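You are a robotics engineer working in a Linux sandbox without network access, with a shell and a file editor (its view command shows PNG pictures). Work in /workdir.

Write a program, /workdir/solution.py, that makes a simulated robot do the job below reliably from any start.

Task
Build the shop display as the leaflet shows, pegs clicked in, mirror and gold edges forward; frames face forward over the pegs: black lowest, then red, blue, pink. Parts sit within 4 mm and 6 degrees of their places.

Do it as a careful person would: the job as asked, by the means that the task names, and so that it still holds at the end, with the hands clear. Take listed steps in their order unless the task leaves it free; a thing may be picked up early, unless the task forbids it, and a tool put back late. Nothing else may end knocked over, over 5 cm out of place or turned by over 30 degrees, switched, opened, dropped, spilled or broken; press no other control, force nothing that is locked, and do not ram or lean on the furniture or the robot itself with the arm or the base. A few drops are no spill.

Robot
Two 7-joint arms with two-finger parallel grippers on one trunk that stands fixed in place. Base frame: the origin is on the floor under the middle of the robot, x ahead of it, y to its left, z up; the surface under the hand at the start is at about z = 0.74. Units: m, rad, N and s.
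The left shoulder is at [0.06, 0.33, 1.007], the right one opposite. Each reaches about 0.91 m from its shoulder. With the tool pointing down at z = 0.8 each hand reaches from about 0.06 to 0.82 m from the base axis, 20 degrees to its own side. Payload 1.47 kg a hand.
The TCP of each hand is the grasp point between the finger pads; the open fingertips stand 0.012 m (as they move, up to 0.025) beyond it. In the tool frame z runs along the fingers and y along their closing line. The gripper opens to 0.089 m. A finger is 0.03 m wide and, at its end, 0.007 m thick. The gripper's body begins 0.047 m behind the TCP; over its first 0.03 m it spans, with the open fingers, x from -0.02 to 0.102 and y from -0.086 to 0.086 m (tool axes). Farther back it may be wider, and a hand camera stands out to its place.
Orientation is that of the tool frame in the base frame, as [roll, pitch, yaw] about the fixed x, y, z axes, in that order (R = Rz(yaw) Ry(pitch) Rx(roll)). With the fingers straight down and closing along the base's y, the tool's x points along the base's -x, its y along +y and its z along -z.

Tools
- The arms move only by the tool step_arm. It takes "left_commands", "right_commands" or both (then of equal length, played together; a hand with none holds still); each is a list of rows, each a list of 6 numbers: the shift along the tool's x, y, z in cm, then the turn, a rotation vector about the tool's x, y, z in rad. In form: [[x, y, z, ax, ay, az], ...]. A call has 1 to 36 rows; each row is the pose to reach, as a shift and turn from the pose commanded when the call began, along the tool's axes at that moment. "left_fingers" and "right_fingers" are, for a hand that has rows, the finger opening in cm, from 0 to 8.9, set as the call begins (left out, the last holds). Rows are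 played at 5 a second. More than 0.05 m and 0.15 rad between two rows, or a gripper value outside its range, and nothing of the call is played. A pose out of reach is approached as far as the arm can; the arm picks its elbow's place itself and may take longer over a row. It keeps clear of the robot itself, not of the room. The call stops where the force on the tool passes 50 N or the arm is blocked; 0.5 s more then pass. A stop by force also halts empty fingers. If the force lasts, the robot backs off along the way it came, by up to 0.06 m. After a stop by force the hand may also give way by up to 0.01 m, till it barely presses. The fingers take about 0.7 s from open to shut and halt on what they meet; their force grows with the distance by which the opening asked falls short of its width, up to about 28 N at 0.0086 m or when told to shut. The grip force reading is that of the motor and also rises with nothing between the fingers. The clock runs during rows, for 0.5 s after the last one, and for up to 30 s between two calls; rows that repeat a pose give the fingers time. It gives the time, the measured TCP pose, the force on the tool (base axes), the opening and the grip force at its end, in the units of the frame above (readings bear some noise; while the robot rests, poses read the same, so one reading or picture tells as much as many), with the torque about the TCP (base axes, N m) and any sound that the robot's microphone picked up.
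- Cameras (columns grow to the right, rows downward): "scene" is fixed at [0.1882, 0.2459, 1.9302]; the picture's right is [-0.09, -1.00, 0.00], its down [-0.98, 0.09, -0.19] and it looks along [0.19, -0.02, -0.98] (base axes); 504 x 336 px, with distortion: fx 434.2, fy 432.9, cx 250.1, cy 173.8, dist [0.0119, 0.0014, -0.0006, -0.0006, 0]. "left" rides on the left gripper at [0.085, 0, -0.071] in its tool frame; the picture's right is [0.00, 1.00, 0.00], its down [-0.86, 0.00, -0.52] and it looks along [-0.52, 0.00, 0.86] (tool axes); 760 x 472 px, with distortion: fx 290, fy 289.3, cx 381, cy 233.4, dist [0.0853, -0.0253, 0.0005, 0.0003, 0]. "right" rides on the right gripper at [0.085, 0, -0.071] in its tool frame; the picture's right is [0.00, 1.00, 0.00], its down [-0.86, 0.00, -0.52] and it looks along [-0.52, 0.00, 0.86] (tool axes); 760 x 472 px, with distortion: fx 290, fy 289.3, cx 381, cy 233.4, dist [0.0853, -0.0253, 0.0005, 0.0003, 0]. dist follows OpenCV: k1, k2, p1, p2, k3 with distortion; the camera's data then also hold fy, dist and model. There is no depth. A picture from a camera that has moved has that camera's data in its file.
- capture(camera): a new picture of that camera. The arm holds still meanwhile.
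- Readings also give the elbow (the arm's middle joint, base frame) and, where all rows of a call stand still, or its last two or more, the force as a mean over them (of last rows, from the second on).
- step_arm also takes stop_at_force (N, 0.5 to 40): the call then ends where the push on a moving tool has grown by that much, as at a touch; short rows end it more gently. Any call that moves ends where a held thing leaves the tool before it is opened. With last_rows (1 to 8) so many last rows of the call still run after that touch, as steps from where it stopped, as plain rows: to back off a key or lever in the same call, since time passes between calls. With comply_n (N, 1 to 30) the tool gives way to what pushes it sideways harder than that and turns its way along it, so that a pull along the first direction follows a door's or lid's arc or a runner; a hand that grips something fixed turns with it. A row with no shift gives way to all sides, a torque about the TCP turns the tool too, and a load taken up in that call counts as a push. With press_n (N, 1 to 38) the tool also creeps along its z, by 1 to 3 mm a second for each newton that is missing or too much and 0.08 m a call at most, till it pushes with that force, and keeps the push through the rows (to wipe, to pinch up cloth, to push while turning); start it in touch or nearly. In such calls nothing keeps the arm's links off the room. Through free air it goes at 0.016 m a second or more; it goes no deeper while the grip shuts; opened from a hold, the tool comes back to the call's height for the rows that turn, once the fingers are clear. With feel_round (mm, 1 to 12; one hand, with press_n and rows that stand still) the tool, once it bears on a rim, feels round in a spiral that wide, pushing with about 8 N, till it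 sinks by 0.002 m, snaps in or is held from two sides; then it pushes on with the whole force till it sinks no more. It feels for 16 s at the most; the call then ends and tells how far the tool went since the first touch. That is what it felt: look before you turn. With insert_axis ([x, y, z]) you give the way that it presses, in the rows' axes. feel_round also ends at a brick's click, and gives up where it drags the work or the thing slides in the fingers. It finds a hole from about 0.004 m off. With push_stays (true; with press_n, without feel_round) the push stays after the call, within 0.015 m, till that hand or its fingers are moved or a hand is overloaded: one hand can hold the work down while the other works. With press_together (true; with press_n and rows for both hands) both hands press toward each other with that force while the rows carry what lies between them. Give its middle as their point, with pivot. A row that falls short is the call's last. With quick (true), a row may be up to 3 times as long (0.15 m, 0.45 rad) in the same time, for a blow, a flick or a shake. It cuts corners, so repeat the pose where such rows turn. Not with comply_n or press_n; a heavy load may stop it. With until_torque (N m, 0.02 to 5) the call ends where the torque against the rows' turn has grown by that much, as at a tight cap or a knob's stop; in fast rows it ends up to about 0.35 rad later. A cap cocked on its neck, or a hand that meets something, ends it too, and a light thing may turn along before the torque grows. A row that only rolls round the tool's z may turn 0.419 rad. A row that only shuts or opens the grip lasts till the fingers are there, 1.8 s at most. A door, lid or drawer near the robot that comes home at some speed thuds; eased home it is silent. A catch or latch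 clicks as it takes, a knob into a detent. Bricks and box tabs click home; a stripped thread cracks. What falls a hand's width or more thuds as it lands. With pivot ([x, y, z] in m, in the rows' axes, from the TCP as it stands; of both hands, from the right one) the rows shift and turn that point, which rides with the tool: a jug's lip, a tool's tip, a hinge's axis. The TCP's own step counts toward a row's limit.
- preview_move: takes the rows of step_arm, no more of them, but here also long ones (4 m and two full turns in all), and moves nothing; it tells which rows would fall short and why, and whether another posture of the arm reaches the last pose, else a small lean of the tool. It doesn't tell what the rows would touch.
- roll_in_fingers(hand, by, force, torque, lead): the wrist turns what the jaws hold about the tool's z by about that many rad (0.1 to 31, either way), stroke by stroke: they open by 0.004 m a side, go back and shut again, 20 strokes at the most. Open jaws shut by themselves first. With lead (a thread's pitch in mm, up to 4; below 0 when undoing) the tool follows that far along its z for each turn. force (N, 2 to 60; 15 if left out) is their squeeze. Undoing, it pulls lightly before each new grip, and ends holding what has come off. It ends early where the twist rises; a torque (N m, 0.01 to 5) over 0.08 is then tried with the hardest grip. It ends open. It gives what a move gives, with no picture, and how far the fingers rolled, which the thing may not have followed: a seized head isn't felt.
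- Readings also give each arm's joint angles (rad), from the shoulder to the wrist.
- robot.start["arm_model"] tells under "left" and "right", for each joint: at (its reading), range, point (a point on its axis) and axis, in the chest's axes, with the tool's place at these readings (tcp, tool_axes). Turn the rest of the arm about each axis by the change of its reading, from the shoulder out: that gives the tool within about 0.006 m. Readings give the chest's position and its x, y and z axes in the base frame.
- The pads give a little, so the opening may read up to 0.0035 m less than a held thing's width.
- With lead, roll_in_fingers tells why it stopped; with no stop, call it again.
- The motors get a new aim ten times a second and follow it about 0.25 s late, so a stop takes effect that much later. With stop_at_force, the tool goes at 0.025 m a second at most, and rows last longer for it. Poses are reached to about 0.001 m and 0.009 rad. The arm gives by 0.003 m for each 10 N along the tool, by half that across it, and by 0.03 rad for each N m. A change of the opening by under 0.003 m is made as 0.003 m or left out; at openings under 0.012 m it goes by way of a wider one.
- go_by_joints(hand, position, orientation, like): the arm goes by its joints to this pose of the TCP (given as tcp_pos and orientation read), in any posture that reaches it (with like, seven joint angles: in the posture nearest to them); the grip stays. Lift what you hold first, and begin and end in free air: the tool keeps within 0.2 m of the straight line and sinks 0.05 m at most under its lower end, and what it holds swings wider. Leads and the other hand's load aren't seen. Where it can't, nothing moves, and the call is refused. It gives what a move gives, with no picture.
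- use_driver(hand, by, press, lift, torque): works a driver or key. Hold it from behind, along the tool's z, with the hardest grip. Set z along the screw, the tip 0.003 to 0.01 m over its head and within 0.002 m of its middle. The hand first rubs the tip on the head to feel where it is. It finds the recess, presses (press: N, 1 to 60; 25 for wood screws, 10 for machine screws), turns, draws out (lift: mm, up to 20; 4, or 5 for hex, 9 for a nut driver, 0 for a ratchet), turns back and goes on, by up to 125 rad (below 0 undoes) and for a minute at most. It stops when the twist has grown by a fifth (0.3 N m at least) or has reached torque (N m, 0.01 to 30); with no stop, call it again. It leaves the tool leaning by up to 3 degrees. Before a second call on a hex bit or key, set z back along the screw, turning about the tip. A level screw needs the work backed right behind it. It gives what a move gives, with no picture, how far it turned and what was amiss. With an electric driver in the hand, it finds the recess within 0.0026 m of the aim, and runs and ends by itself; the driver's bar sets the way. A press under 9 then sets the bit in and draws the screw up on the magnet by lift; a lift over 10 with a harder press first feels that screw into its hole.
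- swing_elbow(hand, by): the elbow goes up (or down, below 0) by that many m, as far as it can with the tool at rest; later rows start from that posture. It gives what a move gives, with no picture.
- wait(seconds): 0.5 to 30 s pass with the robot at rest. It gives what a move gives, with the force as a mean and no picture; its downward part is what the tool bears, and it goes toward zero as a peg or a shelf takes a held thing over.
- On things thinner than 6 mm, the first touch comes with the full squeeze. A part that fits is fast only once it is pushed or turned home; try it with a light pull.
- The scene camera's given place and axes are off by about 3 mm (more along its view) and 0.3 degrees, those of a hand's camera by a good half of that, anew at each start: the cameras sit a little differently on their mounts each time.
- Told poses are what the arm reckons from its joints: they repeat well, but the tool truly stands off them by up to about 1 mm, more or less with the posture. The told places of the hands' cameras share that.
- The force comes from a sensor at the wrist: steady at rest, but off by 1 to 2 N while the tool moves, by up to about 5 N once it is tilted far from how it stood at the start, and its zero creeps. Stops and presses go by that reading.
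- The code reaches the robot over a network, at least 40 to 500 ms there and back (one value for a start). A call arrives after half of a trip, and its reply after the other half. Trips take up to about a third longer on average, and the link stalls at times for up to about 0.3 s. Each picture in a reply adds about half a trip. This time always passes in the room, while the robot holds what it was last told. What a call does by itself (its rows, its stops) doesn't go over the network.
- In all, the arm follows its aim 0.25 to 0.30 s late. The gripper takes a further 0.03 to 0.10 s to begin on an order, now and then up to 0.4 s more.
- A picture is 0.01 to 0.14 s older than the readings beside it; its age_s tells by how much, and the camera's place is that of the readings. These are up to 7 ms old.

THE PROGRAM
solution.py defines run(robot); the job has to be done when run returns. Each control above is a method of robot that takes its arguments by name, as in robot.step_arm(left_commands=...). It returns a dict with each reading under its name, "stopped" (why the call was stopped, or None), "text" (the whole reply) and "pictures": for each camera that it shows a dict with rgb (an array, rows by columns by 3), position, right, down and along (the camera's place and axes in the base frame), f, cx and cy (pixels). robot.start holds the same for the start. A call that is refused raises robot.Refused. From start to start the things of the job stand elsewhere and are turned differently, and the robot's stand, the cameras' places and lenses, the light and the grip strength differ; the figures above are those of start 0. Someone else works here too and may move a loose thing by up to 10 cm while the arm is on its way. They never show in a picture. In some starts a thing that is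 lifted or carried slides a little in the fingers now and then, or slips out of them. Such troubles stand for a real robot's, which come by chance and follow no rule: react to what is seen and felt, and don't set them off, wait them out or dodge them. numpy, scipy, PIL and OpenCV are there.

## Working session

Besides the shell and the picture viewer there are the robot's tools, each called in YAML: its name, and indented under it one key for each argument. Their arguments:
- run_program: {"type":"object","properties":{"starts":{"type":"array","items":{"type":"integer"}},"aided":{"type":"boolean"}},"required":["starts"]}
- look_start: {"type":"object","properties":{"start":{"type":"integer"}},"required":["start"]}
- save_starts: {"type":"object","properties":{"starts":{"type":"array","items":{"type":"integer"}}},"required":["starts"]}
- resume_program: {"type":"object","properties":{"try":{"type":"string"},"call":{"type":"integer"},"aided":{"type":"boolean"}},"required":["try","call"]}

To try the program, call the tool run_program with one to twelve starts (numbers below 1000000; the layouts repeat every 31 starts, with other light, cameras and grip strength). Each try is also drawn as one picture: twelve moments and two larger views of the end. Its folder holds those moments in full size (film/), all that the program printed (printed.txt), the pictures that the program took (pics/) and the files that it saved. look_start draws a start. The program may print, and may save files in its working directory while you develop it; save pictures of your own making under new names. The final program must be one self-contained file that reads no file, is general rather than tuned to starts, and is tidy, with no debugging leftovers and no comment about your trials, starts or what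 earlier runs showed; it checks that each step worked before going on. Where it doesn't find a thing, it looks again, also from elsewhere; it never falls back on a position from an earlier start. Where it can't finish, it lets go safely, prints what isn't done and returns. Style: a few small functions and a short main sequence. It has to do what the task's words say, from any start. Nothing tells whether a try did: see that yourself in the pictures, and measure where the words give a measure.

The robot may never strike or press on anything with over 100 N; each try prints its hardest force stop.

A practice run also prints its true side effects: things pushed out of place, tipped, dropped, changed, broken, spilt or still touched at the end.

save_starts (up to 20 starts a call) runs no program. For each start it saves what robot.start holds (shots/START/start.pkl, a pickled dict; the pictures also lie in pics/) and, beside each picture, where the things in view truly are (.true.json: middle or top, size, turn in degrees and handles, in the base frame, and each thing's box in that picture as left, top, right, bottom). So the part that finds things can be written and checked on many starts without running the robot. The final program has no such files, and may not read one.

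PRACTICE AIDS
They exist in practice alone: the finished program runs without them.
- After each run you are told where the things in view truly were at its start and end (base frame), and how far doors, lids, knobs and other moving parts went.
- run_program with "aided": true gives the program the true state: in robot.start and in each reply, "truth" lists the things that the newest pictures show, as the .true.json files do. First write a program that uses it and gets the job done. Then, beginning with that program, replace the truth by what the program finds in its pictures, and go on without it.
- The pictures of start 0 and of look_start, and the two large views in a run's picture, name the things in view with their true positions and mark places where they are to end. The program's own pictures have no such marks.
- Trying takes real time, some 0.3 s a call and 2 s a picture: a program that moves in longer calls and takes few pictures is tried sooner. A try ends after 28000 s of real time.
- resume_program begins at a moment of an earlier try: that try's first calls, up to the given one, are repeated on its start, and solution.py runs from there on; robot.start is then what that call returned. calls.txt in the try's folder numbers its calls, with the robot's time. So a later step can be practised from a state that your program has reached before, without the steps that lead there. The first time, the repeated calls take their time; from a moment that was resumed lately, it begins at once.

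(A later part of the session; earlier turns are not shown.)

run_program:
  starts: [0,1,3,4,5,8,9,13,17,18,21,22]
  aided: true

```text
start 0: the program ran to its end; ended at 1253 s after 645 calls; force stops 0; side effects: none; picture: runs/021_start0/film.png
truly, at the start (base frame, m): display plinth middle [0.513, 0.2, 0.75], turned -90.0 degrees; stepped side panel middle [0.538, 0.402, 0.819], turned -8.0 degrees; stepped side panel middle [0.531, 0.354, 0.819], turned -8.0 degrees; display shelf middle [0.366, 0.632, 0.754], turned -109.0 degrees; display frame middle [0.491, -0.175, 0.763], turned 96.0 degrees; display shelf middle [0.439, 0.607, 0.754], turned -109.0 degrees; display frame middle [0.353, -0.188, 0.763], turned -91.0 degrees; display shelf middle [0.513, 0.581, 0.754], turned -109.0 degrees; display frame middle [0.54, -0.213, 0.763], turned -92.0 degrees; display shelf middle [0.587, 0.555, 0.754], turned -109.0 degrees; display frame middle [0.428, -0.124, 0.763], turned -114.0 degrees; mirror panel middle [0.545, 0.046, 0.8], turned 0.0 degrees; header sign middle [0.313, 0.024, 0.76], turned -99.0 degrees; name plate middle [0.545, -0.026, 0.763], turned 0.0 degrees; nose peg middle [0.312, -0.162, 0.746], turned 81.0 degrees; nose peg middle [0.344, 0.31, 0.746], turned -173.0 degrees
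truly, at the end (base frame, m): display plinth middle [0.513, 0.2, 0.75], turned -90.0 degrees; stepped side panel middle [0.522, 0.278, 0.823], turned 0.0 degrees; stepped side panel middle [0.522, 0.122, 0.823], turned 0.0 degrees; display shelf middle [0.436, 0.2, 0.784], turned -90.0 degrees; display frame middle [0.428, 0.2, 0.81], turned -90.0 degrees; display shelf middle [0.485, 0.2, 0.812], turned -90.0 degrees; display frame middle [0.477, 0.201, 0.838], turned -90.0 degrees; display shelf middle [0.535, 0.2, 0.84], turned -90.0 degrees; display frame middle [0.527, 0.199, 0.866], turned -90.0 degrees; display shelf middle [0.585, 0.2, 0.868], turned -90.0 degrees; display frame middle [0.519, -0.312, 0.763], turned 88.0 degrees; mirror panel middle [0.622, 0.2, 0.92], turned -90.0 degrees; header sign middle [0.622, 0.2, 0.984], turned -91.0 degrees; name plate middle [0.397, 0.199, 0.767], turned -90.0 degrees; nose peg middle [0.524, 0.2, 0.849], turned 148.0 degrees; nose peg middle [0.574, 0.2, 0.877], turned -171.0 degrees
the peg is not where it was
the peg is not where it was
there is no room round the black frame
the blue frame slipped out of the fingers
the fingers missed the blue frame
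the blue frame is not where it was
the right hand found no way
the right hand found no way
time limit
clock 1253 calls 645 cpu 129

start 1: the program ran to its end; ended at 1054 s after 524 calls; force stops 0; side effects: none; picture: runs/021_start1/film.png
truly, at the start (base frame, m): display plinth middle [0.479, 0.133, 0.75], turned -95.0 degrees; stepped side panel middle [0.608, 0.356, 0.819], turned 6.0 degrees; stepped side panel middle [0.613, 0.308, 0.819], turned 6.0 degrees; display shelf middle [0.463, 0.567, 0.754], turned -103.0 degrees; display frame middle [0.521, -0.322, 0.763], turned -173.0 degrees; display shelf middle [0.539, 0.55, 0.754], turned -103.0 degrees; display frame middle [0.38, -0.242, 0.763], turned -85.0 degrees; display shelf middle [0.616, 0.533, 0.754], turned -103.0 degrees; display frame middle [0.65, -0.215, 0.763], turned -79.0 degrees; display shelf middle [0.692, 0.516, 0.754], turned -103.0 degrees; display frame middle [0.432, -0.194, 0.763], turned -91.0 degrees; mirror panel middle [0.595, -0.004, 0.8], turned 0.0 degrees; header sign middle [0.716, 0.16, 0.76], turned -146.0 degrees; name plate middle [0.595, -0.076, 0.763], turned 0.0 degrees; nose peg middle [0.556, -0.161, 0.746], turned 142.0 degrees; nose peg middle [0.499, -0.117, 0.746], turned 2.0 degrees
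truly, at the end (base frame, m): display plinth middle [0.477, 0.132, 0.75], turned -95.0 degrees; stepped side panel middle [0.479, 0.054, 0.823], turned -5.0 degrees; stepped side panel middle [0.493, 0.209, 0.823], turned -5.0 degrees; display shelf middle [0.4, 0.139, 0.784], turned -95.0 degrees; display frame middle [0.391, 0.14, 0.81], turned -95.0 degrees; display shelf middle [0.449, 0.135, 0.812], turned -95.0 degrees; display frame middle [0.441, 0.136, 0.838], turned -95.0 degrees; display shelf middle [0.499, 0.13, 0.84], turned -95.0 degrees; display frame middle [0.491, 0.131, 0.866], turned -95.0 degrees; display shelf middle [0.549, 0.126, 0.868], turned -95.0 degrees; display frame middle [0.541, 0.127, 0.894], turned -95.0 degrees; mirror panel middle [0.586, 0.123, 0.92], turned -95.0 degrees; header sign middle [0.586, 0.123, 0.984], turned -95.0 degrees; name plate middle [0.362, 0.143, 0.767], turned 85.0 degrees; nose peg middle [0.538, 0.127, 0.877], turned 118.0 degrees
truly, parts that move: right temple turns from 0 (shut) to 90 (open) degrees: 0 at the start, 0 to 0 on the way, -0 at the end
the peg is not where it was
the display is built
clock 1054 calls 524 cpu 101

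start 3: the program ran to its end; ended at 1251 s after 570 calls; force stops 0; side effects: wj plate is still touched; wj shelf0 is still touched; picture: runs/021_start3/film.png
truly, at the start (base frame, m): display plinth middle [0.71, 0.147, 0.75], turned -92.0 degrees; stepped side panel middle [0.678, 0.336, 0.819], turned -4.0 degrees; stepped side panel middle [0.675, 0.288, 0.819], turned -4.0 degrees; display shelf middle [0.489, 0.512, 0.754], turned -99.0 degrees; display frame middle [0.445, -0.13, 0.763], turned -68.0 degrees; display shelf middle [0.566, 0.501, 0.754], turned -99.0 degrees; display frame middle [0.523, -0.231, 0.763], turned -91.0 degrees; display shelf middle [0.644, 0.489, 0.754], turned -99.0 degrees; display frame middle [0.856, -0.095, 0.763], turned -97.0 degrees; display shelf middle [0.721, 0.477, 0.754], turned -99.0 degrees; display frame middle [0.573, -0.204, 0.763], turned -106.0 degrees; mirror panel middle [0.694, -0.02, 0.8], turned 2.0 degrees; header sign middle [0.651, -0.243, 0.76], turned 76.0 degrees; name plate middle [0.696, -0.092, 0.763], turned 2.0 degrees; nose peg middle [0.892, 0.12, 0.746], turned -93.0 degrees; nose peg middle [0.513, 0.258, 0.746], turned -48.0 degrees
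truly, at the end (base frame, m): display plinth middle [0.645, 0.139, 0.75], turned -89.0 degrees; stepped side panel middle [0.652, 0.218, 0.823], turned 1.0 degrees; stepped side panel middle [0.655, 0.062, 0.823], turned 1.0 degrees; display shelf middle [0.567, 0.138, 0.784], turned -89.0 degrees; display shelf middle [0.617, 0.139, 0.812], turned -89.0 degrees; display frame middle [0.856, -0.095, 0.763], turned -97.0 degrees; display shelf middle [0.717, 0.14, 0.868], turned -89.0 degrees; mirror panel middle [0.754, 0.141, 0.92], turned -89.0 degrees; header sign middle [0.754, 0.142, 0.984], turned -89.0 degrees; name plate middle [0.529, 0.138, 0.77], turned -89.0 degrees; nose peg middle [0.706, 0.14, 0.877], turned 33.0 degrees; nose peg middle [0.556, 0.138, 0.793], turned 28.0 degrees; nose peg middle [0.606, 0.139, 0.821], turned 172.0 degrees; odds tin middle [0.489, 0.353, 0.749], turned -90.0 degrees; sign holder middle [0.646, -0.058, 0.748], turned -88.0 degrees; side panel holder middle [0.676, 0.312, 0.749], turned -94.0 degrees
truly, parts that move: left temple turns from 8 (shut) to 90 (open) degrees: 8 at the start, 8 to 8 on the way, 8 at the end
the peg is not where it was
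the shelf slipped out of the fingers
there is no room round the peg
time limit
clock 1251 calls 570 cpu 245

start 4: the program ran to its end; ended at 1250 s after 520 calls; force stops 0; side effects: wj header is still touched; picture: runs/021_start4/film.png
truly, at the start (base frame, m): display plinth middle [0.469, 0.239, 0.75], turned 91.0 degrees; stepped side panel middle [0.503, 0.449, 0.819], turned 8.0 degrees; stepped side panel middle [0.51, 0.401, 0.819], turned 8.0 degrees; display shelf middle [0.422, 0.619, 0.754], turned -97.0 degrees; display frame middle [0.525, -0.086, 0.763], turned -120.0 degrees; display shelf middle [0.499, 0.609, 0.754], turned -97.0 degrees; display frame middle [0.361, -0.105, 0.763], turned -93.0 degrees; display shelf middle [0.577, 0.6, 0.754], turned -97.0 degrees; display frame middle [0.669, -0.1, 0.763], turned -92.0 degrees; display shelf middle [0.654, 0.591, 0.754], turned -97.0 degrees; display frame middle [0.446, -0.125, 0.763], turned -89.0 degrees; mirror panel middle [0.564, 0.103, 0.8], turned 0.0 degrees; header sign middle [0.565, 0.067, 0.766], turned 0.0 degrees; name plate middle [0.565, 0.031, 0.763], turned 0.0 degrees; nose peg middle [0.319, -0.111, 0.746], turned -16.0 degrees; nose peg middle [0.31, 0.117, 0.746], turned 98.0 degrees
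truly, at the end (base frame, m): display plinth middle [0.469, 0.239, 0.75], turned 91.0 degrees; stepped side panel middle [0.459, 0.317, 0.823], turned -179.0 degrees; stepped side panel middle [0.461, 0.161, 0.823], turned -179.0 degrees; display shelf middle [0.546, 0.24, 0.785], turned 91.0 degrees; display frame middle [0.525, -0.086, 0.763], turned -120.0 degrees; display shelf middle [0.496, 0.239, 0.813], turned 91.0 degrees; display frame middle [0.361, -0.105, 0.763], turned -93.0 degrees; display shelf middle [0.446, 0.238, 0.841], turned 91.0 degrees; display frame middle [0.669, -0.1, 0.763], turned -92.0 degrees; display shelf middle [0.396, 0.237, 0.869], turned 91.0 degrees; display frame middle [0.446, -0.125, 0.763], turned -89.0 degrees; mirror panel middle [0.36, 0.236, 0.92], turned 91.0 degrees; header sign middle [0.361, 0.236, 0.984], turned 91.0 degrees; name plate middle [0.565, 0.031, 0.763], turned 0.0 degrees; nose peg middle [0.507, 0.239, 0.821], turned 172.0 degrees; nose peg middle [0.557, 0.241, 0.793], turned -58.0 degrees
the side panel does not go into its place
the left hand found no way
the peg is not where it was
the peg is not where it was
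time limit
clock 1250 calls 520 cpu 100

start 5: the program ran to its end; ended at 1133 s after 570 calls; force stops 0; side effects: none; picture: runs/021_start5/film.png
truly, at the start (base frame, m): display plinth middle [0.582, 0.201, 0.75], turned -90.0 degrees; stepped side panel middle [0.584, 0.386, 0.819], turned 3.0 degrees; stepped side panel middle [0.587, 0.338, 0.819], turned 3.0 degrees; display shelf middle [0.511, 0.616, 0.754], turned -105.0 degrees; display frame middle [0.548, -0.174, 0.763], turned 82.0 degrees; display shelf middle [0.586, 0.595, 0.754], turned -105.0 degrees; display frame middle [0.376, -0.157, 0.763], turned -107.0 degrees; display shelf middle [0.661, 0.574, 0.754], turned -105.0 degrees; display frame middle [0.68, -0.189, 0.763], turned -108.0 degrees; display shelf middle [0.736, 0.554, 0.754], turned -105.0 degrees; display frame middle [0.506, -0.152, 0.763], turned -93.0 degrees; mirror panel middle [0.579, 0.023, 0.8], turned -1.0 degrees; header sign middle [0.744, 0.006, 0.76], turned -103.0 degrees; name plate middle [0.578, -0.049, 0.763], turned -1.0 degrees; nose peg middle [0.616, -0.092, 0.746], turned -155.0 degrees; nose peg middle [0.683, 0.066, 0.746], turned 80.0 degrees
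truly, at the end (base frame, m): display plinth middle [0.582, 0.201, 0.75], turned -90.0 degrees; stepped side panel middle [0.59, 0.123, 0.823], turned 0.0 degrees; stepped side panel middle [0.591, 0.279, 0.823], turned 0.0 degrees; display shelf middle [0.504, 0.201, 0.784], turned -90.0 degrees; display frame middle [0.497, 0.202, 0.81], turned -90.0 degrees; display shelf middle [0.554, 0.201, 0.812], turned -90.0 degrees; display frame middle [0.545, 0.202, 0.838], turned -90.0 degrees; display shelf middle [0.604, 0.201, 0.84], turned -90.0 degrees; display frame middle [0.595, 0.201, 0.866], turned -90.0 degrees; display shelf middle [0.654, 0.201, 0.868], turned -90.0 degrees; display frame middle [0.646, 0.202, 0.894], turned -90.0 degrees; mirror panel middle [0.69, 0.201, 0.92], turned -90.0 degrees; header sign middle [0.69, 0.201, 0.984], turned 90.0 degrees; name plate middle [0.466, 0.201, 0.767], turned -90.0 degrees; nose peg middle [0.643, 0.201, 0.877], turned -146.0 degrees; nose peg middle [0.543, 0.201, 0.821], turned 159.0 degrees
truly, parts that move: left temple turns from 8 (shut) to 90 (open) degrees: 8 at the start, 8 to 8 on the way, 8 at the end; left temple turns from 8 (shut) to 90 (open) degrees: 8 at the start, 8 to 8 on the way, 8 at the end; right temple turns from 0 (shut) to 90 (open) degrees: 0 at the start, 0 to 0 on the way, 0 at the end
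the display is built
clock 1133 calls 570 cpu 100

start 8: the program ran to its end; ended at 1157 s after 575 calls; force stops 0; side effects: none; picture: runs/021_start8/film.png
truly, at the start (base frame, m): display plinth middle [0.637, 0.11, 0.75], turned -92.0 degrees; stepped side panel middle [0.629, 0.315, 0.819], turned 1.0 degrees; stepped side panel middle [0.63, 0.267, 0.819], turned 1.0 degrees; display shelf middle [0.519, 0.459, 0.754], turned -75.0 degrees; display frame middle [0.502, -0.34, 0.763], turned 91.0 degrees; display shelf middle [0.594, 0.479, 0.754], turned -75.0 degrees; display frame middle [0.438, -0.27, 0.763], turned -76.0 degrees; display shelf middle [0.67, 0.498, 0.754], turned -75.0 degrees; display frame middle [0.646, -0.253, 0.763], turned -87.0 degrees; display shelf middle [0.745, 0.518, 0.754], turned -75.0 degrees; display frame middle [0.549, -0.239, 0.763], turned -86.0 degrees; mirror panel middle [0.636, -0.054, 0.8], turned 4.0 degrees; header sign middle [0.857, -0.101, 0.76], turned 113.0 degrees; name plate middle [0.64, -0.126, 0.763], turned 4.0 degrees; nose peg middle [0.408, 0.135, 0.746], turned -75.0 degrees; nose peg middle [0.601, -0.253, 0.746], turned -171.0 degrees
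truly, at the end (base frame, m): display plinth middle [0.614, 0.102, 0.75], turned -93.0 degrees; stepped side panel middle [0.618, 0.024, 0.823], turned -3.0 degrees; stepped side panel middle [0.628, 0.18, 0.823], turned -3.0 degrees; display shelf middle [0.537, 0.107, 0.784], turned -93.0 degrees; display frame middle [0.529, 0.107, 0.81], turned -94.0 degrees; display shelf middle [0.586, 0.104, 0.812], turned -93.0 degrees; display frame middle [0.579, 0.104, 0.838], turned -95.0 degrees; display shelf middle [0.636, 0.101, 0.84], turned -93.0 degrees; display frame middle [0.629, 0.102, 0.866], turned -93.0 degrees; display shelf middle [0.687, 0.098, 0.868], turned -93.0 degrees; display frame middle [0.678, 0.099, 0.894], turned -94.0 degrees; mirror panel middle [0.723, 0.096, 0.92], turned -93.0 degrees; header sign middle [0.723, 0.096, 0.984], turned 86.0 degrees; name plate middle [0.498, 0.109, 0.767], turned -93.0 degrees; nose peg middle [0.526, 0.107, 0.793], turned 175.0 degrees; nose peg middle [0.575, 0.105, 0.821], turned 55.0 degrees
the display is built
clock 1157 calls 575 cpu 177

start 9: the program ran to its end; ended at 1216 s after 525 calls; force stops 0; side effects: none; picture: runs/021_start9/film.png
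truly, at the start (base frame, m): display plinth middle [0.502, 0.213, 0.75], turned -90.0 degrees; stepped side panel middle [0.587, 0.424, 0.819], turned 0.0 degrees; stepped side panel middle [0.587, 0.376, 0.819], turned 0.0 degrees; display shelf middle [0.366, 0.57, 0.754], turned -85.0 degrees; display frame middle [0.54, -0.188, 0.763], turned -73.0 degrees; display shelf middle [0.444, 0.577, 0.754], turned -85.0 degrees; display frame middle [0.362, -0.163, 0.763], turned -126.0 degrees; display shelf middle [0.522, 0.583, 0.754], turned -85.0 degrees; display frame middle [0.65, -0.191, 0.763], turned -117.0 degrees; display shelf middle [0.599, 0.59, 0.754], turned -85.0 degrees; display frame middle [0.438, -0.17, 0.763], turned -85.0 degrees; mirror panel middle [0.527, 0.036, 0.8], turned -2.0 degrees; header sign middle [0.75, -0.084, 0.76], turned 55.0 degrees; name plate middle [0.524, -0.036, 0.763], turned -2.0 degrees; nose peg middle [0.308, 0.095, 0.746], turned -95.0 degrees; nose peg middle [0.338, 0.15, 0.746], turned -23.0 degrees
truly, at the end (base frame, m): display plinth middle [0.501, 0.213, 0.75], turned -90.0 degrees; stepped side panel middle [0.51, 0.135, 0.823], turned 0.0 degrees; stepped side panel middle [0.51, 0.291, 0.823], turned 0.0 degrees; display shelf middle [0.424, 0.213, 0.784], turned -90.0 degrees; display frame middle [0.416, 0.214, 0.81], turned -90.0 degrees; display shelf middle [0.473, 0.213, 0.812], turned -90.0 degrees; display frame middle [0.466, 0.213, 0.838], turned -90.0 degrees; display shelf middle [0.523, 0.213, 0.84], turned -90.0 degrees; display frame middle [0.516, 0.214, 0.866], turned -90.0 degrees; display shelf middle [0.573, 0.213, 0.868], turned -90.0 degrees; display frame middle [0.566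, 0.213, 0.894], turned -90.0 degrees; mirror panel middle [0.61, 0.213, 0.92], turned -90.0 degrees; header sign middle [0.61, 0.213, 0.984], turned 90.0 degrees; name plate middle [0.385, 0.213, 0.767], turned -90.0 degrees; nose peg middle [0.413, 0.213, 0.793], turned 56.0 degrees; nose peg middle [0.512, 0.213, 0.849], turned 57.0 degrees
the display is built
clock 1215 calls 525 cpu 99

start 13: the program ran to its end; ended at 1146 s after 560 calls; force stops 0; side effects: none; picture: runs/021_start13/film.png
truly, at the start (base frame, m): display plinth middle [0.662, 0.134, 0.75], turned -89.0 degrees; stepped side panel middle [0.57, 0.355, 0.819], turned -7.0 degrees; stepped side panel middle [0.564, 0.307, 0.819], turned -7.0 degrees; display shelf middle [0.41, 0.558, 0.754], turned -99.0 degrees; display frame middle [0.58, -0.252, 0.763], turned -98.0 degrees; display shelf middle [0.487, 0.545, 0.754], turned -99.0 degrees; display frame middle [0.435, -0.232, 0.763], turned -80.0 degrees; display shelf middle [0.564, 0.533, 0.754], turned -99.0 degrees; display frame middle [0.662, -0.197, 0.763], turned -79.0 degrees; display shelf middle [0.641, 0.521, 0.754], turned -99.0 degrees; display frame middle [0.513, -0.248, 0.763], turned -93.0 degrees; mirror panel middle [0.564, -0.003, 0.8], turned 0.0 degrees; header sign middle [0.564, -0.039, 0.766], turned 0.0 degrees; name plate middle [0.564, -0.075, 0.763], turned 0.0 degrees; nose peg middle [0.692, -0.083, 0.746], turned -76.0 degrees; nose peg middle [0.597, -0.153, 0.746], turned 145.0 degrees
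truly, at the end (base frame, m): display plinth middle [0.593, 0.125, 0.75], turned -90.0 degrees; stepped side panel middle [0.602, 0.203, 0.823], turned 0.0 degrees; stepped side panel middle [0.602, 0.047, 0.823], turned 0.0 degrees; display shelf middle [0.516, 0.125, 0.784], turned -90.0 degrees; display frame middle [0.508, 0.125, 0.81], turned -90.0 degrees; display shelf middle [0.565, 0.125, 0.812], turned -90.0 degrees; display frame middle [0.557, 0.124, 0.838], turned -90.0 degrees; display shelf middle [0.615, 0.125, 0.84], turned -90.0 degrees; display frame middle [0.608, 0.125, 0.866], turned -90.0 degrees; display shelf middle [0.666, 0.125, 0.868], turned -90.0 degrees; display frame middle [0.658, 0.126, 0.894], turned -91.0 degrees; mirror panel middle [0.702, 0.125, 0.92], turned -90.0 degrees; header sign middle [0.702, 0.125, 0.984], turned -90.0 degrees; name plate middle [0.477, 0.125, 0.767], turned -90.0 degrees; nose peg middle [0.604, 0.125, 0.849], turned 94.0 degrees; nose peg middle [0.554, 0.125, 0.821], turned 59.0 degrees
the side panel slipped out of the fingers
the peg is not where it was
the peg is not where it was
the peg is not where it was
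the peg is not where it was
the peg slipped out of the fingers
the peg is not where it was
the hands can not get at the peg
the hands can not get at the peg
the hands can not get at the peg
GAVE UP peg
not done: peg
clock 1146 calls 560 cpu 183

start 17: the program ran to its end; ended at 1255 s after 634 calls; force stops 0; side effects: none; picture: runs/021_start17/film.png
truly, at the start (base frame, m): display plinth middle [0.463, 0.15, 0.75], turned -90.0 degrees; stepped side panel middle [0.508, 0.347, 0.819], turned -1.0 degrees; stepped side panel middle [0.507, 0.299, 0.819], turned -1.0 degrees; display shelf middle [0.408, 0.556, 0.754], turned -108.0 degrees; display frame middle [0.689, -0.204, 0.763], turned 81.0 degrees; display shelf middle [0.482, 0.532, 0.754], turned -108.0 degrees; display frame middle [0.437, -0.248, 0.763], turned -89.0 degrees; display shelf middle [0.557, 0.508, 0.754], turned -108.0 degrees; display frame middle [0.56, -0.235, 0.763], turned -116.0 degrees; display shelf middle [0.631, 0.484, 0.754], turned -108.0 degrees; display frame middle [0.389, -0.192, 0.763], turned -89.0 degrees; mirror panel middle [0.516, 0.012, 0.8], turned 1.0 degrees; header sign middle [0.722, 0.022, 0.76], turned -80.0 degrees; name plate middle [0.518, -0.06, 0.763], turned 1.0 degrees; nose peg middle [0.295, 0.097, 0.746], turned -176.0 degrees; nose peg middle [0.351, -0.139, 0.746], turned 61.0 degrees
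truly, at the end (base frame, m): display plinth middle [0.463, 0.15, 0.75], turned -90.0 degrees; stepped side panel middle [0.472, 0.228, 0.823], turned 0.0 degrees; stepped side panel middle [0.471, 0.072, 0.823], turned 0.0 degrees; display shelf middle [0.385, 0.15, 0.784], turned -90.0 degrees; display frame middle [0.378, 0.152, 0.81], turned -91.0 degrees; display shelf middle [0.435, 0.15, 0.812], turned -90.0 degrees; display frame middle [0.427, 0.15, 0.838], turned -90.0 degrees; display shelf middle [0.485, 0.15, 0.84], turned -90.0 degrees; display frame middle [0.477, 0.15, 0.866], turned -90.0 degrees; display shelf middle [0.535, 0.15, 0.868], turned -90.0 degrees; display frame middle [0.527, 0.15, 0.894], turned -90.0 degrees; mirror panel middle [0.572, 0.15, 0.92], turned -90.0 degrees; header sign middle [0.571, 0.149, 0.984], turned -90.0 degrees; name plate middle [0.347, 0.15, 0.767], turned -90.0 degrees; nose peg middle [0.474, 0.15, 0.849], turned 179.0 degrees; nose peg middle [0.524, 0.15, 0.877], turned -104.0 degrees
the peg is not where it was
the peg does not go into its place
the peg is not where it was
the peg is not where it was
time limit
clock 1255 calls 634 cpu 109

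start 18: the program ran to its end; ended at 1180 s after 525 calls; force stops 0; side effects: none; picture: runs/021_start18/film.png
truly, at the start (base frame, m): display plinth middle [0.563, 0.3, 0.75], turned -90.0 degrees; stepped side panel middle [0.584, 0.491, 0.819], turned 0.0 degrees; stepped side panel middle [0.583, 0.443, 0.819], turned 0.0 degrees; display shelf middle [0.485, 0.694, 0.754], turned -103.0 degrees; display frame middle [0.578, -0.113, 0.763], turned -118.0 degrees; display shelf middle [0.561, 0.676, 0.754], turned -103.0 degrees; display frame middle [0.429, -0.066, 0.763], turned -85.0 degrees; display shelf middle [0.637, 0.658, 0.754], turned -103.0 degrees; display frame middle [0.677, -0.085, 0.763], turned -96.0 degrees; display shelf middle [0.712, 0.64, 0.754], turned -103.0 degrees; display frame middle [0.51, -0.105, 0.763], turned -86.0 degrees; mirror panel middle [0.552, 0.161, 0.8], turned 3.0 degrees; header sign middle [0.739, 0.13, 0.76], turned 141.0 degrees; name plate middle [0.556, 0.089, 0.763], turned 3.0 degrees; nose peg middle [0.359, 0.398, 0.746], turned 82.0 degrees; nose peg middle [0.381, -0.094, 0.746], turned -163.0 degrees
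truly, at the end (base frame, m): display plinth middle [0.563, 0.3, 0.75], turned -90.0 degrees; stepped side panel middle [0.572, 0.378, 0.823], turned 0.0 degrees; stepped side panel middle [0.572, 0.222, 0.823], turned 0.0 degrees; display shelf middle [0.485, 0.3, 0.784], turned -90.0 degrees; display frame middle [0.477, 0.301, 0.81], turned -90.0 degrees; display shelf middle [0.535, 0.3, 0.812], turned -90.0 degrees; display frame middle [0.527, 0.3, 0.838], turned -90.0 degrees; display shelf middle [0.585, 0.3, 0.84], turned -90.0 degrees; display frame middle [0.578, 0.3, 0.866], turned -90.0 degrees; display shelf middle [0.635, 0.3, 0.868], turned -90.0 degrees; display frame middle [0.627, 0.3, 0.894], turned -90.0 degrees; mirror panel middle [0.672, 0.3, 0.92], turned -90.0 degrees; header sign middle [0.672, 0.3, 0.984], turned -90.0 degrees; name plate middle [0.447, 0.3, 0.767], turned -90.0 degrees; nose peg middle [0.624, 0.3, 0.877], turned 26.0 degrees; nose peg middle [0.524, 0.3, 0.821], turned 92.0 degrees
the peg is not where it was
the display is built
clock 1179 calls 525 cpu 96

start 21: the program ran to its end; ended at 1250 s after 634 calls; force stops 0; side effects: none; picture: runs/021_start21/film.png
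truly, at the start (base frame, m): display plinth middle [0.463, 0.15, 0.75], turned -90.0 degrees; stepped side panel middle [0.494, 0.338, 0.819], turned -4.0 degrees; stepped side panel middle [0.49, 0.29, 0.819], turned -4.0 degrees; display shelf middle [0.384, 0.47, 0.754], turned -74.0 degrees; display frame middle [0.5, -0.197, 0.763], turned -98.0 degrees; display shelf middle [0.459, 0.491, 0.754], turned -74.0 degrees; display frame middle [0.343, -0.239, 0.763], turned -86.0 degrees; display shelf middle [0.534, 0.513, 0.754], turned -74.0 degrees; display frame middle [0.687, -0.168, 0.763], turned -84.0 degrees; display shelf middle [0.609, 0.534, 0.754], turned -74.0 degrees; display frame middle [0.392, -0.195, 0.763], turned -99.0 degrees; mirror panel middle [0.532, 0.003, 0.8], turned -2.0 degrees; header sign middle [0.531, -0.033, 0.766], turned -2.0 degrees; name plate middle [0.53, -0.069, 0.763], turned -2.0 degrees; nose peg middle [0.64, 0.189, 0.746], turned -109.0 degrees; nose peg middle [0.296, -0.147, 0.746], turned -39.0 degrees
truly, at the end (base frame, m): display plinth middle [0.458, 0.147, 0.75], turned -91.0 degrees; stepped side panel middle [0.468, 0.225, 0.823], turned -1.0 degrees; stepped side panel middle [0.465, 0.069, 0.823], turned -1.0 degrees; display shelf middle [0.381, 0.149, 0.784], turned -91.0 degrees; display frame middle [0.5, -0.197, 0.763], turned -98.0 degrees; display shelf middle [0.43, 0.147, 0.812], turned -91.0 degrees; display frame middle [0.343, -0.239, 0.763], turned -86.0 degrees; display shelf middle [0.48, 0.147, 0.84], turned -91.0 degrees; display frame middle [0.687, -0.168, 0.763], turned -84.0 degrees; display shelf middle [0.53, 0.146, 0.868], turned -91.0 degrees; display frame middle [0.392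, -0.195, 0.763], turned -99.0 degrees; mirror panel middle [0.567, 0.145, 0.92], turned -91.0 degrees; header sign middle [0.567, 0.146, 0.984], turned -91.0 degrees; name plate middle [0.342, 0.15, 0.767], turned 89.0 degrees; nose peg middle [0.519, 0.146, 0.877], turned 71.0 degrees; nose peg middle [0.37, 0.149, 0.793], turned 76.0 degrees
the name plate slipped out of the fingers
the name plate does not go into its place
time limit
clock 1250 calls 634 cpu 93

start 22: the program ran to its end; ended at 1048 s after 504 calls; force stops 1, the hardest at 50 N; side effects: none; picture: runs/021_start22/film.png
truly, at the start (base frame, m): display plinth middle [0.455, 0.128, 0.75], turned 89.0 degrees; stepped side panel middle [0.524, 0.362, 0.819], turned -6.0 degrees; stepped side panel middle [0.519, 0.314, 0.819], turned -6.0 degrees; display shelf middle [0.43, 0.562, 0.754], turned -101.0 degrees; display frame middle [0.687, -0.216, 0.763], turned -126.0 degrees; display shelf middle [0.507, 0.547, 0.754], turned -101.0 degrees; display frame middle [0.357, -0.184, 0.763], turned -117.0 degrees; display shelf middle [0.583, 0.532, 0.754], turned -101.0 degrees; display frame middle [0.613, -0.223, 0.763], turned -86.0 degrees; display shelf middle [0.66, 0.517, 0.754], turned -101.0 degrees; display frame middle [0.458, -0.217, 0.763], turned -114.0 degrees; mirror panel middle [0.545, -0.004, 0.8], turned 0.0 degrees; header sign middle [0.697, -0.054, 0.76], turned 91.0 degrees; name plate middle [0.545, -0.076, 0.763], turned 0.0 degrees; nose peg middle [0.505, 0.264, 0.746], turned 4.0 degrees; nose peg middle [0.528, -0.166, 0.746], turned 21.0 degrees
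truly, at the end (base frame, m): display plinth middle [0.455, 0.128, 0.75], turned 89.0 degrees; stepped side panel middle [0.444, 0.05, 0.823], turned 179.0 degrees; stepped side panel middle [0.448, 0.206, 0.823], turned 179.0 degrees; display shelf middle [0.532, 0.126, 0.784], turned 89.0 degrees; display frame middle [0.687, -0.216, 0.763], turned -126.0 degrees; display shelf middle [0.482, 0.127, 0.812], turned 89.0 degrees; display frame middle [0.357, -0.184, 0.763], turned -117.0 degrees; display shelf middle [0.432, 0.129, 0.84], turned 89.0 degrees; display frame middle [0.613, -0.223, 0.763], turned -86.0 degrees; display shelf middle [0.382, 0.13, 0.868], turned 89.0 degrees; display frame middle [0.459, -0.217, 0.763], turned -113.0 degrees; mirror panel middle [0.545, -0.004, 0.8], turned 0.0 degrees; header sign middle [0.697, -0.054, 0.76], turned 91.0 degrees; name plate middle [0.545, -0.076, 0.763], turned 0.0 degrees; nose peg middle [0.493, 0.127, 0.821], turned -58.0 degrees; nose peg middle [0.497, 0.152, 0.822], turned 35.0 degrees
the hands can not get at the peg
the left hand found no way
the side panel does not sit right
the hands can not get at the peg
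the peg is not where it was
the peg does not sit right
the peg is nowhere to be seen
the hands can not get at the peg
the hands can not get at the peg
the hands can not get at the peg
GAVE UP peg
time limit
clock 1048 calls 504 cpu 131
```

```bash
cd /workdir && cp -r src src_021 && for s in 0 1 3 4 5 8 9 13 17 18 21 22; do echo "== $s: $(grep -E '^ *[0-9]+ #[0-9]+ *(bring|inspect)|TROUBLE' runs/021_start$s/log.txt | sed -E 's/^ *([0-9]+) #([0-9]+) +/\1#\2 /; s/bring seat //; s/\(.*\)//; s/ frame//; s/TROUBLE the (.*)/[\1]/' | tr -s ' \n' ' ')"; done
```

```text
== 0: 41#20 side panel 99#46 side panel 166#88 shelf 209#114 shelf 246#138 shelf 275#158 shelf 313#182 peg 320#184 [peg is not where it was] 320#184 peg 325#186 [peg is not where it was] 325#186 peg 403#232 peg 481#280 peg 553#316 peg 584#331 peg 655#369 mirror 695#393 header 752#422 name plate 867#497 black 882#501 TROUBLE there is no room round the black 882#501 black 928#520 red 975#540 blue 992#549 [blue slipped out of the fingers] 1018#557 blue 1042#566 [fingers missed the blue] 1068#576 blue 1090#584 [blue is not where it was] 1113#592 blue 1190#625 pink 1195#626 [right hand found no way] 1195#626 [right hand found no way] 1195#626 pink 1195#626 [right hand found no way] 1195#626 [right hand found no way] 1195#626 pink 1238#641 pink 
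== 1: 46#20 side panel 102#45 side panel 154#75 shelf 208#98 shelf 238#118 shelf 272#139 shelf 304#160 peg 383#205 peg 409#219 peg 485#263 peg 582#307 peg 595#311 [peg is not where it was] 595#311 peg 617#325 peg 696#363 mirror 738#386 header 785#408 name plate 836#435 black 874#453 red 910#471 blue 946#489 pink 1000#510 inspect 
== 3: 88#26 [peg is not where it was] 161#48 side panel 232#73 side panel 321#109 shelf 394#135 shelf 409#143 [shelf slipped out of the fingers] 426#148 [left hand found no way] 453#157 shelf 488#180 shelf 536#207 shelf 570#230 peg 596#243 peg 685#292 peg 766#330 peg 795#344 peg 811#348 TROUBLE there is no room round the peg 811#348 peg 842#362 peg 871#377 peg 962#425 peg 1049#470 mirror 1092#492 header 1217#554 name plate 
== 4: 44#19 side panel 106#38 side panel 409#136 [side panel does not go into its place] 472#155 side panel 472#155 [left hand found no way] 476#156 [left hand found no way] 476#156 side panel 549#182 shelf 601#205 shelf 640#225 shelf 683#247 shelf 723#268 peg 728#270 [peg is not where it was] 728#270 peg 822#316 peg 829#318 [peg is not where it was] 829#318 peg 926#365 peg 957#380 peg 992#394 peg 1083#439 peg 1173#484 mirror 1224#507 header 
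== 5: 86#32 side panel 145#62 side panel 184#87 shelf 224#111 shelf 268#136 shelf 301#159 shelf 336#180 peg 440#230 peg 532#279 peg 618#327 peg 652#343 peg 754#390 mirror 794#414 header 837#436 name plate 912#479 black 960#499 red 994#517 blue 1037#538 pink 1083#558 inspect 
== 8: 39#18 side panel 106#41 side panel 194#77 shelf 242#104 shelf 282#129 shelf 322#154 shelf 368#177 peg 450#223 peg 483#238 peg 570#286 peg 659#335 peg 684#348 peg 768#395 mirror 813#419 header 844#434 header 886#457 name plate 930#481 black 978#501 red 1025#523 blue 1061#541 pink 1098#560 inspect 
== 9: 45#18 side panel 113#43 side panel 162#69 shelf 213#92 shelf 256#116 shelf 298#139 shelf 341#163 peg 441#207 peg 548#253 peg 662#302 peg 696#315 peg 802#362 mirror 852#385 header 875#393 [right hand found no way] 913#411 name plate 964#434 black 1006#452 red 1059#472 blue 1105#491 pink 1150#510 inspect 
== 13: 39#19 side panel 79#25 [side panel slipped out of the fingers] 83#28 [left hand found no way] 161#60 side panel 199#85 side panel 298#125 shelf 361#153 shelf 398#176 shelf 443#203 shelf 483#230 peg 489#232 [peg is not where it was] 489#232 peg 568#269 peg 658#319 peg 672#324 [peg is not where it was] 672#324 peg 678#326 [peg is not where it was] 678#326 peg 704#340 peg 770#374 peg 784#378 [peg is not where it was] 784#378 peg 804#391 peg 821#400 [peg slipped out of the fingers] 843#408 peg 855#412 [peg is not where it was] 855#412 peg 855#412 [hands can not get at the peg] 855#412 peg 855#412 [hands can not get at the peg] 855#412 peg 855#412 [hands can not get at the peg] 855#412 mirror 903#437 header 943#460 name plate 991#484 black 1026#502 red 1068#522 blue 1104#541 pink 
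== 17: 41#18 side panel 95#43 side panel 138#69 shelf 184#95 shelf 219#118 shelf 260#141 shelf 295#164 peg 301#166 [peg is not where it was] 301#166 peg 382#203 peg 485#254 peg 564#291 peg 783#413 [peg does not go into its place] 789#415 TROUBLE no place to look from 796#420 peg 812#427 [peg is not where it was] 835#435 peg 848#441 [peg is not where it was] 871#450 peg 928#484 mirror 984#510 header 1022#531 name plate 1077#557 black 1121#576 red 1155#593 blue 1194#611 pink 1234#630 inspect 
== 18: 48#20 side panel 113#46 side panel 162#72 shelf 215#97 shelf 252#117 shelf 290#138 shelf 334#161 peg 371#175 peg 386#178 [peg is not where it was] 386#178 peg 485#225 peg 581#270 peg 678#318 peg 778#364 mirror 827#388 header 876#409 name plate 933#435 black 954#443 [right hand found no way] 988#455 red 1029#473 blue 1071#491 pink 1113#509 inspect 
== 21: 39#18 side panel 168#86 side panel 201#107 shelf 254#133 shelf 295#157 shelf 325#178 shelf 359#202 peg 468#252 peg 548#301 peg 578#315 peg 650#352 peg 750#400 mirror 810#430 header 863#456 name plate 879#463 [name plate slipped out of the fingers] 884#466 [right hand found no way] 916#476 name plate 1046#544 [left hand found no way] 1051#547 [left hand found no way] 1053#548 [left hand found no way] 1058#550 [left hand found no way] 1146#592 [name plate does not go into its place] 1175#603 name plate 
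== 22: 40#19 [hands can not get at the peg] 40#19 side panel 102#42 side panel 102#42 [left hand found no way] 105#43 [left hand found no way] 105#43 side panel 167#72 [side panel does not sit right] 253#104 side panel 294#129 [hands can not get at the peg] 294#129 shelf 332#148 shelf 368#169 shelf 402#189 shelf 435#208 peg 526#259 peg 546#267 [peg is not where it was] 567#275 peg 594#288 peg 704#352 [peg does not sit right] 872#417 [peg is nowhere to be seen] 872#417 peg 913#436 [right hand found no way] 965#453 TROUBLE no place to look from 1048#504 peg 1048#504 [hands can not get at the peg] 1048#504 peg 1048#504 [hands can not get at the peg] 1048#504 peg 1048#504 [hands can not get at the peg] 
```

View /workdir/runs/021_start5/film.png

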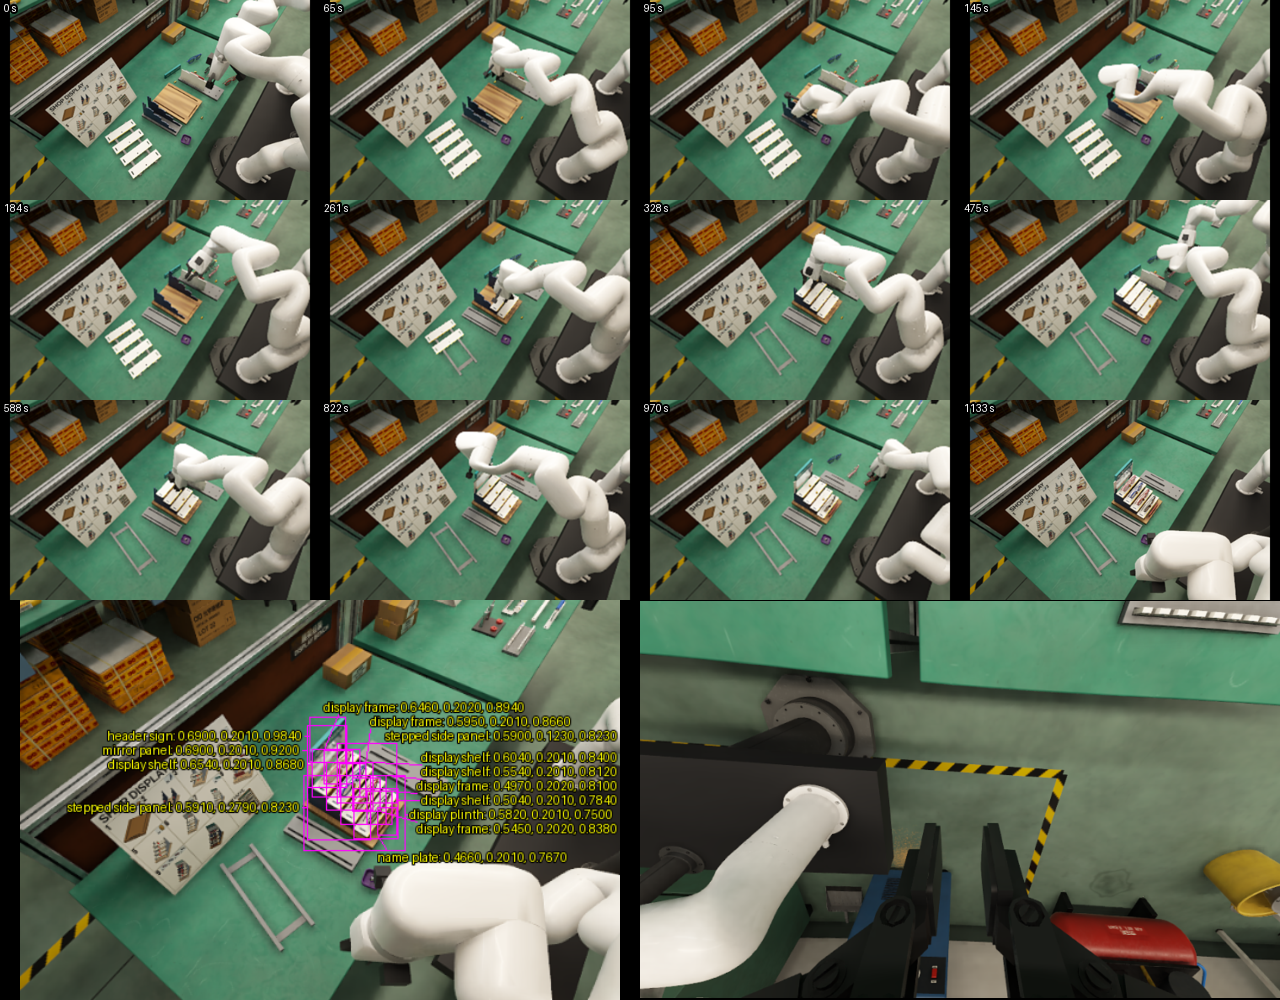

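```bash
cd /workdir && cat > dev/tm.py <<'E'
# where robot time goes
import sys,re,collections
T=collections.Counter(); N=collections.Counter()
for run in sys.argv[1:]:
    stack=[]; last=0
    for l in open('/workdir/runs/'+run.replace('_','_start')+'/log.txt'):
        m=re.match(r'\s*(\d+) #(\d+)',l)
        if not m: continue
        depth=len(l[12:])-len(l[12:].lstrip()); s=l[12:].strip(); t=int(m[1]); w=s.split()[0]
        del stack[depth:]
        if w in('step','picture','go_b','wait'):
            key=(stack[-1] if stack else '')+('<'+stack[-2] if len(stack)>1 and stack[-1] in('move','park','bear') else '')+':'+w+('_saf' if 'stop_at_force' in s else '')
            T[key]+=t-last; N[key]+=1; last=t
        elif w not in('=','fit','refit','find','misfit','TROUBLE'): stack+=['']*(depth-len(stack))+[w]
n=len(sys.argv)-1
for k,v in T.most_common(32): print(f'{k:36s} {v/n:5.0f}s {N[k]/n:5.1f} calls {v/N[k]:.1f}')
E
python dev/tm.py 021_1 021_5 021_8 021_9 021_18
```

```text
move<take_hold:step                    162s  34.0 calls 4.8
work_in:step_saf                       108s  27.0 calls 4.0
move<look_at:step                      107s  16.8 calls 6.4
move<park:step                         103s  16.2 calls 6.4
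move<insert:step                        95s  18.6 calls 5.1
bear<work_in:step                       90s  85.0 calls 1.1
let_go:step                             84s  46.0 calls 1.8
take_hold:step_saf                      73s  20.8 calls 3.5
close_on:step                           44s  23.0 calls 1.9
insert:step_saf                         43s  17.2 calls 2.5
bring:step                              37s  18.6 calls 2.0
move<overview:step                      32s   8.0 calls 4.0
move<take_over:step                     27s   4.8 calls 5.7
reach_in:step_saf                       25s  12.0 calls 2.0
move<hand_over:step                     24s   4.4 calls 5.5
bear<click_in:step                      23s  21.4 calls 1.1
click_in:step                           14s   7.6 calls 1.9
straighten:go_b                         11s   5.0 calls 2.1
move<put_down:step                      10s   2.2 calls 4.5
click_in:step_saf                        8s   3.8 calls 2.1
feel_round:step                          8s   1.0 calls 7.6
put_down:step_saf                        7s   3.6 calls 2.1
take_over:step                           5s   4.0 calls 1.3
hand_over:step                           5s   4.0 calls 1.3
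set_aside:step                           0s   0.2 calls 2.0
insert:step                              0s   0.2 calls 2.0
draw_display:step_saf                    0s   0.2 calls 2.0
overview:picture                         0s   8.0 calls 0.0
take_hold:picture                        0s  38.4 calls 0.0
track_held:picture                       0s  57.8 calls 0.0
bring:picture                            0s  13.0 calls 0.0
look_at:picture                          0s  15.0 calls 0.0
```

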